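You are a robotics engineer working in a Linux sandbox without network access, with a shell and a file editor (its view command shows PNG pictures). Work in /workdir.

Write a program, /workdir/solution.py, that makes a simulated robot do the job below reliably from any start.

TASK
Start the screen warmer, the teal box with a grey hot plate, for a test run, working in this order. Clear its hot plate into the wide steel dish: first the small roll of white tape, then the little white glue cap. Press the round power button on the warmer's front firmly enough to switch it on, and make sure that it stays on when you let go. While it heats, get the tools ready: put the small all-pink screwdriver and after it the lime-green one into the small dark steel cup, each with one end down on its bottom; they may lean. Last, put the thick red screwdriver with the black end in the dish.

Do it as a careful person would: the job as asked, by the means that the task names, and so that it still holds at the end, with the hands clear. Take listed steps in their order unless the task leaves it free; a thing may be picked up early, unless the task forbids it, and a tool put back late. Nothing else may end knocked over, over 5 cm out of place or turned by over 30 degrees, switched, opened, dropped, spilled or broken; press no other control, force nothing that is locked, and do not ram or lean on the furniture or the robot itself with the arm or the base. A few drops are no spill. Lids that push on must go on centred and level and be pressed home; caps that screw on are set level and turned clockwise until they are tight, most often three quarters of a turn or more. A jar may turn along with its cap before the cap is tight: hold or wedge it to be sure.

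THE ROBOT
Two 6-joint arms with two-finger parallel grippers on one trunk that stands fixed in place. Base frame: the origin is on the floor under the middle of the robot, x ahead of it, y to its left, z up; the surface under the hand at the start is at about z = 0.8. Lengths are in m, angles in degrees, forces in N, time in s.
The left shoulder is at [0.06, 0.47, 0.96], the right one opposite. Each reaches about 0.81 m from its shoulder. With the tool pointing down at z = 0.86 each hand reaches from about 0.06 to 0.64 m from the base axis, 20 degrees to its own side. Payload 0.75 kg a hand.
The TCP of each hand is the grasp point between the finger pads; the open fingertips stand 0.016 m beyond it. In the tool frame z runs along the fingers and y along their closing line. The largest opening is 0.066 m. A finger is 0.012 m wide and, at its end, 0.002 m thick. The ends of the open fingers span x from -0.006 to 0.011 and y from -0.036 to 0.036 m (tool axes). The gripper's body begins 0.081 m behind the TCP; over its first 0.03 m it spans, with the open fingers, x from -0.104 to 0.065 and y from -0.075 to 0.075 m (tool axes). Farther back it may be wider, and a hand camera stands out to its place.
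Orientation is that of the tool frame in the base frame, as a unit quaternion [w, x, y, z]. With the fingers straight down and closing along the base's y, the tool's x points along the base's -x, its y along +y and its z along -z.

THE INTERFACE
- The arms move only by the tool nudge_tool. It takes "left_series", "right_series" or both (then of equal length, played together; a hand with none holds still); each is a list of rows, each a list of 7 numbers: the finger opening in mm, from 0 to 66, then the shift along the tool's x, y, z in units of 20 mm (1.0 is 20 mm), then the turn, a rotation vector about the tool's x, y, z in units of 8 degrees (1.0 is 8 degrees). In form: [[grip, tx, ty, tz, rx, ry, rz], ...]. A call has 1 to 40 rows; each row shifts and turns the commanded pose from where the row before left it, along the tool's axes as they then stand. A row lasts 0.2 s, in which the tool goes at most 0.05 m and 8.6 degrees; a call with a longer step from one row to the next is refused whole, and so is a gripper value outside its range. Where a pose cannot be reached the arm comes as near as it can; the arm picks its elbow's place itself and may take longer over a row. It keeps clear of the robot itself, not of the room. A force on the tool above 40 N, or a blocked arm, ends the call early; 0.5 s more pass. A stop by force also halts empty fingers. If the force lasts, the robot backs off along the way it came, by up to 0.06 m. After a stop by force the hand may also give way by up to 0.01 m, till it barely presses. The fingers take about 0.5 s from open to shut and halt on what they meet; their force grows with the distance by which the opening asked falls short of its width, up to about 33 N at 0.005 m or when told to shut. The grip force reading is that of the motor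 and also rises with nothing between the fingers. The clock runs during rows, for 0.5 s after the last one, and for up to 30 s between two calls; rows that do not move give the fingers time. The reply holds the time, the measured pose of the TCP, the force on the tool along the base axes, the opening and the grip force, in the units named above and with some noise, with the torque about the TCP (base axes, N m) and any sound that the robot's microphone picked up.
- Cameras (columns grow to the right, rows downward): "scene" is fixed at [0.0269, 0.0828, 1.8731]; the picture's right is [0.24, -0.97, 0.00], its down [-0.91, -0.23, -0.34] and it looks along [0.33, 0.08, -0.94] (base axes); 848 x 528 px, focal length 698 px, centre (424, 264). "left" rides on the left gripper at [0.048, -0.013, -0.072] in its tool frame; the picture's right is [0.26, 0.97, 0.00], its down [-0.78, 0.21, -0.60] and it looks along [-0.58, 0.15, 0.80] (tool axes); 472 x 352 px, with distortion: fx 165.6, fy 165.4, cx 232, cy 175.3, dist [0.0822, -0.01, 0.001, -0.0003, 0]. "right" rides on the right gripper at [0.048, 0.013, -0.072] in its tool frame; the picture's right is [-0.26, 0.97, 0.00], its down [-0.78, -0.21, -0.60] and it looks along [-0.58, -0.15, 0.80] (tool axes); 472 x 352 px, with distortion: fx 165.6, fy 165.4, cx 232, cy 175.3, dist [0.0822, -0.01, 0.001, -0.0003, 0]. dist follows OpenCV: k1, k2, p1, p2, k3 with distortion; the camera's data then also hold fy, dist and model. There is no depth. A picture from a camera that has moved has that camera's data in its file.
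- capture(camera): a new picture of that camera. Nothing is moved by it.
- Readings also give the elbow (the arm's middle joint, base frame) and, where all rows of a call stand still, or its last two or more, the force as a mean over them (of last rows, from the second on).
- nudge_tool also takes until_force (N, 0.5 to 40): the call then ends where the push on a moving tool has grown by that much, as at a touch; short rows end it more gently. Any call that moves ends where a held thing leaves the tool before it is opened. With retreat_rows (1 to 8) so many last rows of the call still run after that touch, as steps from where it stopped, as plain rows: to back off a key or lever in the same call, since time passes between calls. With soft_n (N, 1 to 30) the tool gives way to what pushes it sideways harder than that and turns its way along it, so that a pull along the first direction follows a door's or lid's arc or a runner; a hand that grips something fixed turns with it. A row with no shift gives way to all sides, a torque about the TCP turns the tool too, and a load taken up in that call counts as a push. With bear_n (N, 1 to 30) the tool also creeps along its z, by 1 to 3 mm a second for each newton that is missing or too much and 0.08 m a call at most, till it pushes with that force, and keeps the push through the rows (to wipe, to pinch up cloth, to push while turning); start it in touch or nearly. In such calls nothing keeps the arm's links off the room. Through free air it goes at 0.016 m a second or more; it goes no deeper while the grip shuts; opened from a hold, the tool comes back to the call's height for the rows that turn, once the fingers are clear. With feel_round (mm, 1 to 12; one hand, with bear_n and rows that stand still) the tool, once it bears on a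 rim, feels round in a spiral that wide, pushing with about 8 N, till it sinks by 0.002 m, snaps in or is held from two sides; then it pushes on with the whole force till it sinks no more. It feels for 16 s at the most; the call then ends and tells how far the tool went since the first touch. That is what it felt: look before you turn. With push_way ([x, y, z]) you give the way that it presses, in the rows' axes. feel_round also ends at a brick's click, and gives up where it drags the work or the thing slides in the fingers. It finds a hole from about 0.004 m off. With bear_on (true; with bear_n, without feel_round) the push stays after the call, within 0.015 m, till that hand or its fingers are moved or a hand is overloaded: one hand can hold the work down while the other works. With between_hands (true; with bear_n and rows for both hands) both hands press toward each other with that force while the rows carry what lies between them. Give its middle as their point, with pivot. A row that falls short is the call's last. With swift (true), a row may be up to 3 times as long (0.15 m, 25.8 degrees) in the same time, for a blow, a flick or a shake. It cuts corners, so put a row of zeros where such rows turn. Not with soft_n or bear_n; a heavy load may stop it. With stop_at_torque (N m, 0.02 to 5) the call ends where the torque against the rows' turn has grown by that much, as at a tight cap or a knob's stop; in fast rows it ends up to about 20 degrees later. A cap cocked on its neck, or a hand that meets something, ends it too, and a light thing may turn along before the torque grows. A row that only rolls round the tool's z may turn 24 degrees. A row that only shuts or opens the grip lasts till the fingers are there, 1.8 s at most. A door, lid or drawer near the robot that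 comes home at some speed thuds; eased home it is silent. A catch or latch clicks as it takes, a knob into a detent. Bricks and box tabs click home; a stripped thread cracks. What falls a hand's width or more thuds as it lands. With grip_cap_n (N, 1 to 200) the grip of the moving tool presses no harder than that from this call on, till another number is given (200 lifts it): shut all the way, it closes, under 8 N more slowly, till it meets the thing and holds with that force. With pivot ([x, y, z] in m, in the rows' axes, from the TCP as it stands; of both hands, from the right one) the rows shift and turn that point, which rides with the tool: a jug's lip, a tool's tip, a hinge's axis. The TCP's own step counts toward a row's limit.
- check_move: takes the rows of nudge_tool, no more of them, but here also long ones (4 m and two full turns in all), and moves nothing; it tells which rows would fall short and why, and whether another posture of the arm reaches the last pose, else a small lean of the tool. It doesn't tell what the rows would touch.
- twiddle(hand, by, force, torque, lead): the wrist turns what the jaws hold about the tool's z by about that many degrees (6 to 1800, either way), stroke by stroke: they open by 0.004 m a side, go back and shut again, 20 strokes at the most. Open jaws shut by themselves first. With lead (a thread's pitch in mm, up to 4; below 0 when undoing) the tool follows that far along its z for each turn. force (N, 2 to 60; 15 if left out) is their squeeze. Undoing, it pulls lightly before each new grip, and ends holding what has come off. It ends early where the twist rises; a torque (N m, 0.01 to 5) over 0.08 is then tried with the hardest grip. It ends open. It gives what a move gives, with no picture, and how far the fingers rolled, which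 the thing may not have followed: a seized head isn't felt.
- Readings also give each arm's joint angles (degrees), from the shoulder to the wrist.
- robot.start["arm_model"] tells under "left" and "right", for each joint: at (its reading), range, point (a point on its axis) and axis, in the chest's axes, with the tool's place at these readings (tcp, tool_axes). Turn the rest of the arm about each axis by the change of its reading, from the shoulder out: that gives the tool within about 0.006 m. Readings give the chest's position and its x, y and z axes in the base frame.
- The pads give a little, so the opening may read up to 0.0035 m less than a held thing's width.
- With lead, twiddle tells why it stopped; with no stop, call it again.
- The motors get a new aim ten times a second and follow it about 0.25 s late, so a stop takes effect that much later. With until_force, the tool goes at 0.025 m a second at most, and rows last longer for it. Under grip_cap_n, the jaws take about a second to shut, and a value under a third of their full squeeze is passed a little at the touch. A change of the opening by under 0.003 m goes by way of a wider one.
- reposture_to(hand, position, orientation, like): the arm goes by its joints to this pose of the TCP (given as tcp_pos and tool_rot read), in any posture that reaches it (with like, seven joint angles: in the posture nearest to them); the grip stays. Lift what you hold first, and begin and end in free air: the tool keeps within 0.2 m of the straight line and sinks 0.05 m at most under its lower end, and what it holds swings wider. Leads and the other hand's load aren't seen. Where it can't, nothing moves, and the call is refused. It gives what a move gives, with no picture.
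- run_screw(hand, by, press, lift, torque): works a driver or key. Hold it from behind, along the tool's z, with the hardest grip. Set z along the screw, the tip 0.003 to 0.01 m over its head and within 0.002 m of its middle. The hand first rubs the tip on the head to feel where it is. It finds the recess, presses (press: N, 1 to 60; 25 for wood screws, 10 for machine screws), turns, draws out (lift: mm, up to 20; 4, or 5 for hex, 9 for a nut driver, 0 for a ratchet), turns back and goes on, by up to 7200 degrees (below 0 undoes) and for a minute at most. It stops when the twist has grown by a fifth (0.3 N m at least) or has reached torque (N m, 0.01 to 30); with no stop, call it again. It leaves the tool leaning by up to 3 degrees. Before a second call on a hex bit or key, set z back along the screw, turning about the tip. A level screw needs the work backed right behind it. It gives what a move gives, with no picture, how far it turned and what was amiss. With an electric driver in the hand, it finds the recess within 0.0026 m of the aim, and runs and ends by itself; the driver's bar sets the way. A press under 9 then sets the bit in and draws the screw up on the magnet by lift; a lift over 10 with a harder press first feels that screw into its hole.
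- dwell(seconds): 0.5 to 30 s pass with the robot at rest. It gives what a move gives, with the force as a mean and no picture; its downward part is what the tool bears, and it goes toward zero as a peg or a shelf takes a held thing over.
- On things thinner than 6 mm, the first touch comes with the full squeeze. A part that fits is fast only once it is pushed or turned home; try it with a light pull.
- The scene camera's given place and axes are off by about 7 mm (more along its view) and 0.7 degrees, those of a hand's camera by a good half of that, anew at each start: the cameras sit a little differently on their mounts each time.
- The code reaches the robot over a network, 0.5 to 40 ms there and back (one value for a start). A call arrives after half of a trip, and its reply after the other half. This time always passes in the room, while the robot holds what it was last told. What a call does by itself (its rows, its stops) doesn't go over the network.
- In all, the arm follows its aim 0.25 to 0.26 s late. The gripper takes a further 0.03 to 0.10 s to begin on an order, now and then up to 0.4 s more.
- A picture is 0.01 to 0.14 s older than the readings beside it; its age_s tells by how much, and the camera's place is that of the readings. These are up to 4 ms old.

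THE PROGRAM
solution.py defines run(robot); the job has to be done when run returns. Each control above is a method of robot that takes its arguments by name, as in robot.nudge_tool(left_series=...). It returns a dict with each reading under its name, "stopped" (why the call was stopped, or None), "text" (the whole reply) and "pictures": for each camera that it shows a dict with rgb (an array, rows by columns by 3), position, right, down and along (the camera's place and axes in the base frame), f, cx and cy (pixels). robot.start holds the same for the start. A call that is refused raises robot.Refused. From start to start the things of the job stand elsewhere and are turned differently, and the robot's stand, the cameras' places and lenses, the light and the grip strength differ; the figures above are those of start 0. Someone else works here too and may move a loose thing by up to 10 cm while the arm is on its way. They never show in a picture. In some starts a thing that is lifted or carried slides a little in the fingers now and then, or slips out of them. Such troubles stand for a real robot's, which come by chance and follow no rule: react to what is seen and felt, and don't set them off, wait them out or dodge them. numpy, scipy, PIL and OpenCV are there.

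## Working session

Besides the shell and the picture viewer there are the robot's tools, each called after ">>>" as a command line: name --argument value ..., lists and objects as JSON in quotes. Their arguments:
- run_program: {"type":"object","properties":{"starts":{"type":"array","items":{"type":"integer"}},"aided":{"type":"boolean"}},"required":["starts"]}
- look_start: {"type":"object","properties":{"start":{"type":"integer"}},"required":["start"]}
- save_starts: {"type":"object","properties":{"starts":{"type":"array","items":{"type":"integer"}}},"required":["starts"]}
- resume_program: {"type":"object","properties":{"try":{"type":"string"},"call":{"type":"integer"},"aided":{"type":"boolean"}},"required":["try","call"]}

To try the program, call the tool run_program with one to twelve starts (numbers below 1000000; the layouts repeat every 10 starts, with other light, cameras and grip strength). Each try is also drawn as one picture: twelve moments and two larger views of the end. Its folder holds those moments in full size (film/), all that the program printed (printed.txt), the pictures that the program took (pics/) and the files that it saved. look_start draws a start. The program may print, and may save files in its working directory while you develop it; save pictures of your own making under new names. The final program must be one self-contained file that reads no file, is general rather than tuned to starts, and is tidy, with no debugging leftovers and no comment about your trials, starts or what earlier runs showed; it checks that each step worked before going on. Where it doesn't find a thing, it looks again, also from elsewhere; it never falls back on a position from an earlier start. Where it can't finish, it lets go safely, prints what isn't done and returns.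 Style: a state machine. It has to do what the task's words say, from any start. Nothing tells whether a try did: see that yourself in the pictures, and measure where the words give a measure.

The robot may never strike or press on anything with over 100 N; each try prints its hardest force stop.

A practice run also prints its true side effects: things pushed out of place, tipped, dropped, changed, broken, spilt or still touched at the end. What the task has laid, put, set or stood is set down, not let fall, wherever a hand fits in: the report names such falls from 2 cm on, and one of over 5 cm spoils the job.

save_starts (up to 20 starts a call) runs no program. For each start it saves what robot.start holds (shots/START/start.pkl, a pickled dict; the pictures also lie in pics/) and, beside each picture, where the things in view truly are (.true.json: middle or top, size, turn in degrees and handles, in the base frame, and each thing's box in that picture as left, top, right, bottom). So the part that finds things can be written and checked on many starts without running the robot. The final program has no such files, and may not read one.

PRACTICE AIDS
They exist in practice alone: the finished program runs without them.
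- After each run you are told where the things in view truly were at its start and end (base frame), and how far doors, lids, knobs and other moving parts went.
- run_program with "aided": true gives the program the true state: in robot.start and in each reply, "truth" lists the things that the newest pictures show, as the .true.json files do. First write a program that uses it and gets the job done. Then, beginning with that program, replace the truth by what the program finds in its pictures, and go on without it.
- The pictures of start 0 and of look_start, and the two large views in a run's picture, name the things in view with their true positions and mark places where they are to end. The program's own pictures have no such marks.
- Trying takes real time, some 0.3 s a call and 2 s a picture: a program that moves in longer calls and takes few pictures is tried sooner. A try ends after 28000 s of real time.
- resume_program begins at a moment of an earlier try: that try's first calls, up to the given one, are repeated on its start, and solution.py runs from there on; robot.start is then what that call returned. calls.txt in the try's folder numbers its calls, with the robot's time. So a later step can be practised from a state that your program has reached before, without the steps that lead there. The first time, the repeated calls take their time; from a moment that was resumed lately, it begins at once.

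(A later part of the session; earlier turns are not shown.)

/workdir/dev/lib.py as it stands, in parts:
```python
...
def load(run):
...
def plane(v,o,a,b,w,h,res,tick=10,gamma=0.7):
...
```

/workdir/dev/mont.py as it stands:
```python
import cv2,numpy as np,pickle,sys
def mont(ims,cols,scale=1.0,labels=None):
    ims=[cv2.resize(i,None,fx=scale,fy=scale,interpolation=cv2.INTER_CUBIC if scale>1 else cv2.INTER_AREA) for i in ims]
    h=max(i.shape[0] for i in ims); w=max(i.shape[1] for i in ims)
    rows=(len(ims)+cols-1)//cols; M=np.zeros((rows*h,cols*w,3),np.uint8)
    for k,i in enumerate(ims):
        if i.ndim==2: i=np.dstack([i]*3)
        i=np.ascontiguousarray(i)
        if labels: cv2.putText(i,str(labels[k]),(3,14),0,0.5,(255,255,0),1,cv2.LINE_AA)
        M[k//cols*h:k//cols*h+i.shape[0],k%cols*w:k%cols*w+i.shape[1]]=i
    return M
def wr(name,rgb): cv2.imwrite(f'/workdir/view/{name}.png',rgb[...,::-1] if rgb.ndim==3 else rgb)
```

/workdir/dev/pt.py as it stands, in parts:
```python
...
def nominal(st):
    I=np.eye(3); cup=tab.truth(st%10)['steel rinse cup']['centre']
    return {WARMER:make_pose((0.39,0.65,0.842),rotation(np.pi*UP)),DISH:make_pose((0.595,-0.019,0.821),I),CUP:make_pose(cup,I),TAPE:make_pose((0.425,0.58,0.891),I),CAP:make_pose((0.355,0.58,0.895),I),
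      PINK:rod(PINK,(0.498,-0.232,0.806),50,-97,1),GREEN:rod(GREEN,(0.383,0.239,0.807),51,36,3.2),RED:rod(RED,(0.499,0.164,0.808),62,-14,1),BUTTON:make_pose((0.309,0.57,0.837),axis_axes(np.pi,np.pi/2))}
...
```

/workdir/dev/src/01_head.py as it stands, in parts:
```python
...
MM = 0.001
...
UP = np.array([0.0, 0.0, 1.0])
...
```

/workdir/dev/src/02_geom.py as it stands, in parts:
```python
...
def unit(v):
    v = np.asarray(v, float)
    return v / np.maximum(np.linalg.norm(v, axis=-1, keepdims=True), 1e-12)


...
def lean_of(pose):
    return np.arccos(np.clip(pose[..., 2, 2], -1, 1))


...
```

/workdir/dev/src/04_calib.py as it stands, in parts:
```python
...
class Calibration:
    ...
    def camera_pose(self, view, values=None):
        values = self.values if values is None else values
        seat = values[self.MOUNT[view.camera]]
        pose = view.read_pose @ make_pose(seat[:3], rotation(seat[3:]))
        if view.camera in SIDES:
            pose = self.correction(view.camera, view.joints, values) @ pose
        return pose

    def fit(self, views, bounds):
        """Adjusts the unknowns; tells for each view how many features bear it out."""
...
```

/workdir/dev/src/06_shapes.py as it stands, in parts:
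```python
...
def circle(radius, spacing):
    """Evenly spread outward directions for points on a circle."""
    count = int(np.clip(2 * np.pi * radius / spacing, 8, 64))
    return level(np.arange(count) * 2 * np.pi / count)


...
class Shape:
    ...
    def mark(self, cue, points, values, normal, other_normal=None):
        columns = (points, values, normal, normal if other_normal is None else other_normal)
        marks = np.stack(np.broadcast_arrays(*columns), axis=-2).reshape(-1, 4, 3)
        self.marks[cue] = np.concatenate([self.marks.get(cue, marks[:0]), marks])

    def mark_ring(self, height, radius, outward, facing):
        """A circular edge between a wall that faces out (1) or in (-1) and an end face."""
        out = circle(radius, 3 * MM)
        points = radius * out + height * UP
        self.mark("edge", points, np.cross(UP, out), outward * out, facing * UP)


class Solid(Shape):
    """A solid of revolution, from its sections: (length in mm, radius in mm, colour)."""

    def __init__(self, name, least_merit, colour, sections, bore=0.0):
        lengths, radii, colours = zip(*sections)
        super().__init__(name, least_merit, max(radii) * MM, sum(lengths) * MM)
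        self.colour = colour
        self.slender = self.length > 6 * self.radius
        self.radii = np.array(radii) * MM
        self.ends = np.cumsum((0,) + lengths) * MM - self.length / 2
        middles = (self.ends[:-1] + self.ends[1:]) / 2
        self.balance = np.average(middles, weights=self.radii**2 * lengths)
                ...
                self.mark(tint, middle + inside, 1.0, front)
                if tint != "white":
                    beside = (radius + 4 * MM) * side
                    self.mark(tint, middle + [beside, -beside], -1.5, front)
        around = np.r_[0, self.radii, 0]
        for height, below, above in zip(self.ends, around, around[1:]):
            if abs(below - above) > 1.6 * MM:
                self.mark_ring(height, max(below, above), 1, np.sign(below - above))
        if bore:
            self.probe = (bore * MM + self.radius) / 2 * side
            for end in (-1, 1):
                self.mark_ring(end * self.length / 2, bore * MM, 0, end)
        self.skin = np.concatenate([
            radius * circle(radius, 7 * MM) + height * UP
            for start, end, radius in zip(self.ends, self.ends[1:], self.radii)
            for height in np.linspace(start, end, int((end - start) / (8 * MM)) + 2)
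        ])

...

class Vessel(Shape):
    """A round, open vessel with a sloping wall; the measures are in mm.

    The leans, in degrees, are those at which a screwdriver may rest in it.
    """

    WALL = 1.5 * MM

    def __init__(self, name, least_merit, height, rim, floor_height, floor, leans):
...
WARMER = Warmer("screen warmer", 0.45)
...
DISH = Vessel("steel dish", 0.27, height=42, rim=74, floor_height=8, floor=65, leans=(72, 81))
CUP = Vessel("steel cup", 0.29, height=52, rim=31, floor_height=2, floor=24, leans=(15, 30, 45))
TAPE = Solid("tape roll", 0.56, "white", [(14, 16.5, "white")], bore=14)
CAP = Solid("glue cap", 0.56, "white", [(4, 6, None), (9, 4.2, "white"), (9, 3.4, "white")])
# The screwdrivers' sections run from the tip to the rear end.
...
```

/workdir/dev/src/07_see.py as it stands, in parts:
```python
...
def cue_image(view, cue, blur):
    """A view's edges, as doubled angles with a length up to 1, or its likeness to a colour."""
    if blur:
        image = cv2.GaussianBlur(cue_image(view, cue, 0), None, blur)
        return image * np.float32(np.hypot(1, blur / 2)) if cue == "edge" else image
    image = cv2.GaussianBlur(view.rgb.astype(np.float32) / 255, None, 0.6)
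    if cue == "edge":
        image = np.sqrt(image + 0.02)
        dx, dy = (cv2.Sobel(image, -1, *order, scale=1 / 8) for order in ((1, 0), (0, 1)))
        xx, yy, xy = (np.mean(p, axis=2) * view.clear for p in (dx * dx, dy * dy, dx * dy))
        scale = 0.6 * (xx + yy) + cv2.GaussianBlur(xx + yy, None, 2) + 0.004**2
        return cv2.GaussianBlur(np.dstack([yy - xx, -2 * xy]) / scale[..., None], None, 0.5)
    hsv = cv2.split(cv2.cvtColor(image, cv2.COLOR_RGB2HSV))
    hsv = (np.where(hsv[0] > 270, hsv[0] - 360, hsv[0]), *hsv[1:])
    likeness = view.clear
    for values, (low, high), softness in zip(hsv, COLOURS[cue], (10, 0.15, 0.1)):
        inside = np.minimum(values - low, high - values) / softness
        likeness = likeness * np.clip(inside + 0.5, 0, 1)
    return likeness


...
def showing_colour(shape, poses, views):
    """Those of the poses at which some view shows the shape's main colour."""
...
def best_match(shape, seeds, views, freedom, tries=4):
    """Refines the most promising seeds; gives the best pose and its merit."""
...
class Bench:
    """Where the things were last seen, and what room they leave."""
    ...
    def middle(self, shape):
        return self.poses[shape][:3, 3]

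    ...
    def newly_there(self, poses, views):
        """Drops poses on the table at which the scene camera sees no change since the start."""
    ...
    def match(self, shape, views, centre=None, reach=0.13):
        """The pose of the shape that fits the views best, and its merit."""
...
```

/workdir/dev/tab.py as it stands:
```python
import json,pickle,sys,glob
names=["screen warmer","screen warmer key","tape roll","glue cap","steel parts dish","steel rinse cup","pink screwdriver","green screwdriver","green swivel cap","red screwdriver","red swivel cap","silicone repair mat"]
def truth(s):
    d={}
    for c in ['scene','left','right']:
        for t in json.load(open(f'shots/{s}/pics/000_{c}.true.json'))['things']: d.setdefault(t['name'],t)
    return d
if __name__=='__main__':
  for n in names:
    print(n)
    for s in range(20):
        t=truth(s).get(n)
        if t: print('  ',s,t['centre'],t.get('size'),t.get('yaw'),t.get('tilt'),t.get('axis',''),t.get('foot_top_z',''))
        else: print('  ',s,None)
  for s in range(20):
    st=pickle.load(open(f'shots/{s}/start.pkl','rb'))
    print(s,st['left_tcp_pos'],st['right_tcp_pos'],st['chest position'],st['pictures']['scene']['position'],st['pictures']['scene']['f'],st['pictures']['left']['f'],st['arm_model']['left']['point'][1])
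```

View /workdir/view/a.png

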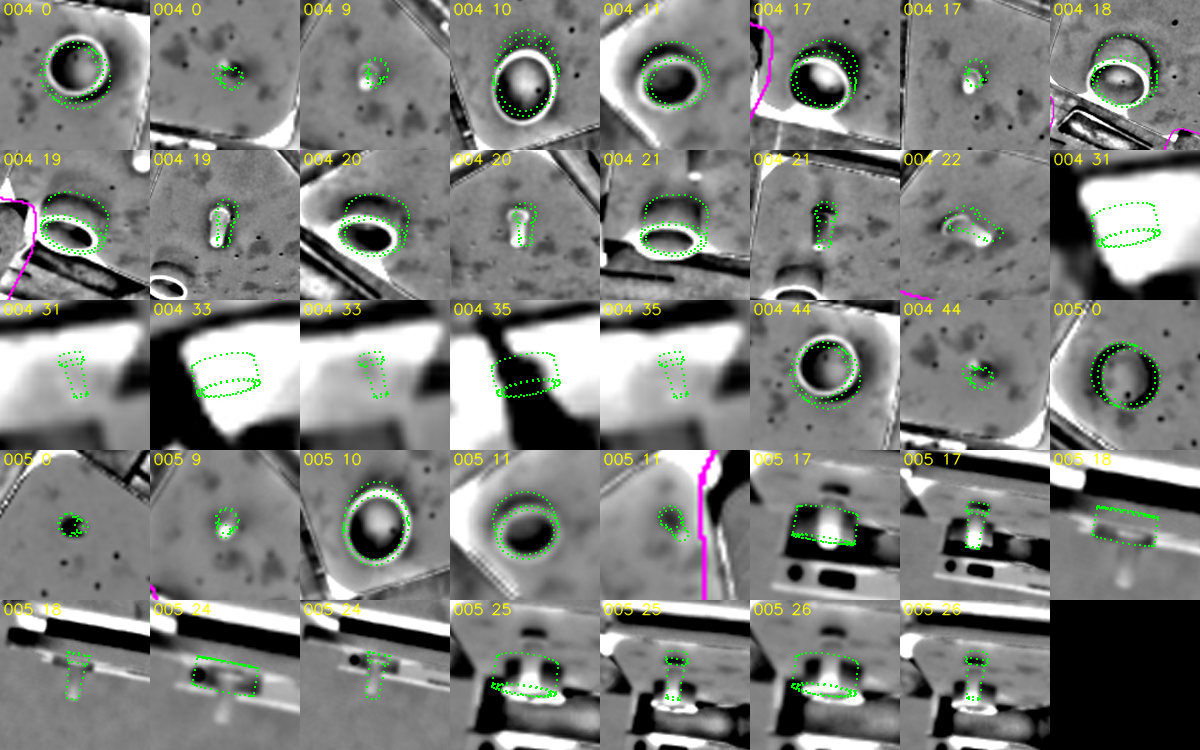

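```bash
cd /workdir && python3 - <<'EOF'
import re
p='dev/src/06_shapes.py'; s=open(p).read()
s=s.replace('''    def __init__(self, name, least_merit, colour, sections, bore=0.0):''','''    def __init__(self, name, least_merit, colour, sections):''')
s=s.replace('''        if bore:
            self.probe = (bore * MM + self.radius) / 2 * side
            for end in (-1, 1):
                self.mark_ring(end * self.length / 2, bore * MM, 0, end)
''','')
s=s.replace('''class Vessel(Shape):''','''class Roll(Solid):
    """A white roll, whose upper rim gleams."""

    def __init__(self, name, least_merit, height, radius, bore):
        super().__init__(name, least_merit, "white", [(height, radius, None)])
        rim, out = (radius + bore) / 2 * MM, circle(self.radius, 4 * MM)
        self.probe = rim * np.eye(3)[1]
        for end in (-1, 1):
            face = end * self.length / 2 * UP
            self.mark_ring(face[2], bore * MM, 0, end)
            self.mark("gleam", face + rim * out, 1.0, end * UP)
            self.mark("gleam", face + (rim - 5 * MM) * out, -0.5, end * UP)
            self.mark("gleam", face + (rim + 5 * MM) * out, -0.5, end * UP)


class Cap(Solid):
    """A white cap, whose narrow end gleams."""

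    def __init__(self, name, least_merit, sections):
        super().__init__(name, least_merit, "white", sections)
        front, side = np.eye(3)[:2]
        spine = (self.length / 2 - np.array([0, 2, 5]) * MM)[:, None, None] * UP
        self.mark("gleam", spine + np.outer((-1.5, 0, 1.5), side * MM), 1.0, UP, front)
        self.mark("gleam", spine + np.outer((-7, 7), side * MM), -1.0, UP, front)
        self.mark("gleam", spine[0] + 7 * MM * unit(UP - front), -2.0, UP, front)


class Vessel(Shape):''')
s=s.replace('''TAPE = Solid("tape roll", 0.56, "white", [(14, 16.5, "white")], bore=14)
CAP = Solid("glue cap", 0.56, "white", [(4, 6, None), (9, 4.2, "white"), (9, 3.4, "white")])''','''TAPE = Roll("tape roll", 0.35, height=14, radius=16.5, bore=14)
CAP = Cap("glue cap", 0.35, [(4, 6, None), (9, 4.2, None), (9, 3.4, None)])''')
open(p,'w').write(s)
p='dev/src/07_see.py'; s=open(p).read()
s=s.replace('''    hsv = cv2.split(''','''    if cue == "gleam":
        around = cv2.medianBlur(cv2.cvtColor(view.rgb, cv2.COLOR_RGB2GRAY), 25) / np.float32(255)
        relief = (cv2.cvtColor(image, cv2.COLOR_RGB2GRAY) - around) / (around + 0.04)
        return cue_image(view, "white", 0) * np.clip(relief / 0.15, 0, 1)
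    hsv = cv2.split(''')
open(p,'w').write(s)
EOF
cat > dev/t1.py <<'EOF'
exec(open('/workdir/dev/lib.py').read())
exec(open('/workdir/dev/pt.py').read())
import time
_STASH=[]
for run,sets in (('005',[[0],range(17),[0,9,10,11],[9,10,11]]),('004',[[0],range(17),[17,18],[19,20],[20,21,22]])):
  d,vs,rig=load(run)
  if run=='004': rig.calibration.values[:]=0; rig.calibration.fit(vs[:17],(np.array([0.2,-0.8]),np.array([1.1,1.0])))
  for v in vs: v.pose=rig.calibration.camera_pose(v)
  N=nominal(int(run))
  B=Bench(); B.first_view=vs[0]; B.poses={k:N[k] for k in (WARMER,DISH,CUP)}
  for idx in sets:
    views=[vs[i] for i in idx]
    for sh in (TAPE,CAP):
        t=time.process_time()
        p,q=B.match(sh,views,B.middle(WARMER))
        seeds=np.concatenate([showing_colour(sh,b,views) for b in B.seeds(sh,B.middle(WARMER),0.13)]); seeds=B.newly_there(seeds,views)
        seeds=seeds[np.linalg.norm((seeds[:,:3,3]-N[sh][:3,3])[:,:2],axis=1)>0.025]
        p2,q2=best_match(sh,seeds,views,functools.partial(B.freedom,sh))
        print(run,list(idx)[:4],sh.name,round(q,2),((p[:3,3]-N[sh][:3,3])*1e3).round(1),round(np.degrees(lean_of(p))),'| false',round(q2,2),((p2[:3,3]-N[sh][:3,3])*1e3).round(),round(np.degrees(lean_of(p2))),f'{time.process_time()-t:.1f}s',flush=True)
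EOF
python3 dev/t1.py
```

```text
005 [0] tape roll 0.32 [ 28.9 -17.2   8.7] 88 | false 0.32 [ 29. -17.   9.] 88 2.3s
005 [0] glue cap 0.38 [ 95.4 -30.4  -5.5] 90 | false 0.38 [ 95. -30.  -6.] 90 0.7s
005 [0, 1, 2, 3] tape roll 0.43 [0.2 0.7 0.5] 0 | false 0.19 [-100.   57.    7.] 96 13.2s
005 [0, 1, 2, 3] glue cap 0.38 [-22.8 -29.2  -8.6] 91 | false 0.38 [-23. -29.  -9.] 91 4.3s
005 [0, 9, 10, 11] tape roll 0.47 [0.1 0.7 0.9] 0 | false 0.18 [-100.   57.    8.] 96 7.2s
005 [0, 9, 10, 11] glue cap 0.45 [-29.5 -28.4  -1.7] 0 | false 0.45 [-30. -28.  -2.] 0 2.4s
005 [9, 10, 11] tape roll 0.56 [0.1 0.6 0.8] 0 | false 0.28 [-100.  138.   10.] 95 7.5s
005 [9, 10, 11] glue cap 0.42 [-30.5 -29.3  -1.5] 0 | false 0.42 [-30. -29.  -2.] 0 2.6s
004 [0] tape roll 0.59 [ 4.4 -1.6  0.2] 0 | false 0.3 [-95.  53.  10.] 95 1.9s
004 [0] glue cap 0.43 [ 96.2 -31.2  -1.9] 93 | false 0.43 [ 96. -31.  -2.] 93 0.7s
004 [0, 1, 2, 3] tape roll 0.61 [ 4.  -2.2  0.6] 0 | false 0.24 [-96.  50.  11.] 86 12.1s
004 [0, 1, 2, 3] glue cap 0.43 [-19.8 -31.4  -8. ] 91 | false 0.43 [-20. -31.  -8.] 91 3.9s
004 [17, 18] tape roll 0.65 [ 4.  -2.1  0.1] 0 | false 0.3 [-110.  107.  -73.] 88 4.9s
004 [17, 18] glue cap 0.66 [ 4.6 -2.  -1.8] 0 | false 0.5 [-63.  72. -84.] 0 1.8s
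004 [19, 20] tape roll 0.65 [ 3.9 -2.2 -0.1] 0 | false 0.31 [ 84. -29. -75.] 91 5.2s
004 [19, 20] glue cap 0.7 [ 3.9 -2.1 -0.2] 0 | false 0.5 [ 87. -32.  -4.] 89 1.8s
004 [20, 21, 22] tape roll 0.61 [ 4.3 -2.2 -0.1] 0 | false 0.22 [-90. 117.   9.] 92 7.5s
004 [20, 21, 22] glue cap 0.54 [ 3.8 -2.1  0.5] 0 | false 0.44 [-20. -33.  -7.] 91 2.7s
```

```bash
cd /workdir && python3 - <<'EOF'
p='dev/src/07_see.py'; s=open(p).read()
s=s.replace('''        around = cv2.medianBlur(cv2.cvtColor(view.rgb, cv2.COLOR_RGB2GRAY), 25) / np.float32(255)
        relief = (cv2.cvtColor(image, cv2.COLOR_RGB2GRAY) - around) / (around + 0.04)
        return cue_image(view, "white", 0) * np.clip(relief / 0.15, 0, 1)
''','''        grey = cv2.cvtColor(image, cv2.COLOR_RGB2GRAY)
        around = cv2.resize(ndimage.percentile_filter(grey[1::3, 1::3], 78, 11), grey.shape[::-1])
        return cue_image(view, "white", 0) * np.clip((grey / (around + 0.01) - 1) / 0.1, 0, 1)
''')
open(p,'w').write(s)
EOF
python3 dev/t1.py
```

```text
005 [0] tape roll 0.26 [ 29.2 115.1   9.7] 88 | false 0.26 [ 29. 115.  10.] 88 2.4s
005 [0] glue cap 0.17 [ 95.4 -30.8  -4.9] 90 | false 0.17 [ 95. -31.  -5.] 90 0.8s
005 [0, 1, 2, 3] tape roll 0.38 [0.4 0.6 0.2] 0 | false 0.2 [-100.   76.   10.] 84 13.8s
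005 [0, 1, 2, 3] glue cap 0.35 [0.2 0.9 0. ] 0 | false 0.28 [ 89. -28.  -8.] 91 4.5s
005 [0, 9, 10, 11] tape roll 0.41 [0.3 0.6 0.3] 0 | false 0.18 [-100.   56.    8.] 96 7.3s
005 [0, 9, 10, 11] glue cap 0.37 [0.2 0.8 1.5] 0 | false 0.28 [ 89. -28.  -8.] 91 2.5s
005 [9, 10, 11] tape roll 0.48 [0.3 0.7 0.3] 0 | false 0.25 [-101.   93.   10.] 96 8.4s
005 [9, 10, 11] glue cap 0.47 [-74.5 110.3 -87.3] 91 | false 0.44 [-83. 102. -89.] 90 2.7s
004 [0] tape roll 0.55 [ 4.5 -1.6  0.2] 0 | false 0.27 [-95.  53.   9.] 86 2.2s
004 [0] glue cap 0.32 [ 96.1 -29.2  -4.1] 94 | false 0.32 [ 96. -29.  -4.] 94 0.8s
004 [0, 1, 2, 3] tape roll 0.57 [ 4.  -2.2  1. ] 0 | false 0.24 [-96.  53.  10.] 94 12.5s
004 [0, 1, 2, 3] glue cap 0.49 [ 4.1 -1.8  2.2] 0 | false 0.34 [ 96. -28.  -9.] 93 4.3s
004 [17, 18] tape roll 0.66 [ 4.1 -2.   0. ] 0 | false 0.27 [-110.  106.  -73.] 88 5.1s
004 [17, 18] glue cap 0.66 [ 4.6 -1.9 -1.9] 0 | false 0.51 [-48.  83. -83.] 0 1.7s
004 [19, 20] tape roll 0.67 [ 3.6 -2.4  0.2] 0 | false 0.28 [ 84. -29. -74.] 92 5.1s
004 [19, 20] glue cap 0.7 [ 4.1 -1.9 -0.3] 0 | false 0.5 [ 88. -32.  -4.] 90 1.8s
004 [20, 21, 22] tape roll 0.61 [ 4.3 -2.4  0.2] 0 | false 0.16 [-90. 178. -74.] 93 7.4s
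004 [20, 21, 22] glue cap 0.57 [ 3.7 -2.3  0.8] 0 | false 0.26 [ 90. -31.  -6.] 89 2.6s
```

```bash
cd /workdir && cat > dev/t2.py <<'EOF'
exec(open('/workdir/dev/lib.py').read())
exec(open('/workdir/dev/pt.py').read())
d,vs,rig=load('005'); N=nominal(5)
ims=[plane(vs[i],(0.315,0.65,0.842),(0,-1,0),(0,0,-1),0.24,0.1,0.0004,tick=20,gamma=1) for i in (17,18,25,26)]
d,vs,rig=load('004')
ims+=[plane(vs[i],(0.315,0.65,0.842),(0,-1,0),(0,0,-1),0.24,0.1,0.0004,tick=20,gamma=1) for i in (21,22)]
wr('a',mont(ims,2))
print(d['calls'][-1][2].keys())
EOF
python3 dev/t2.py
```

```text
dict_keys(['stopped', 'text', 'taken'])
```

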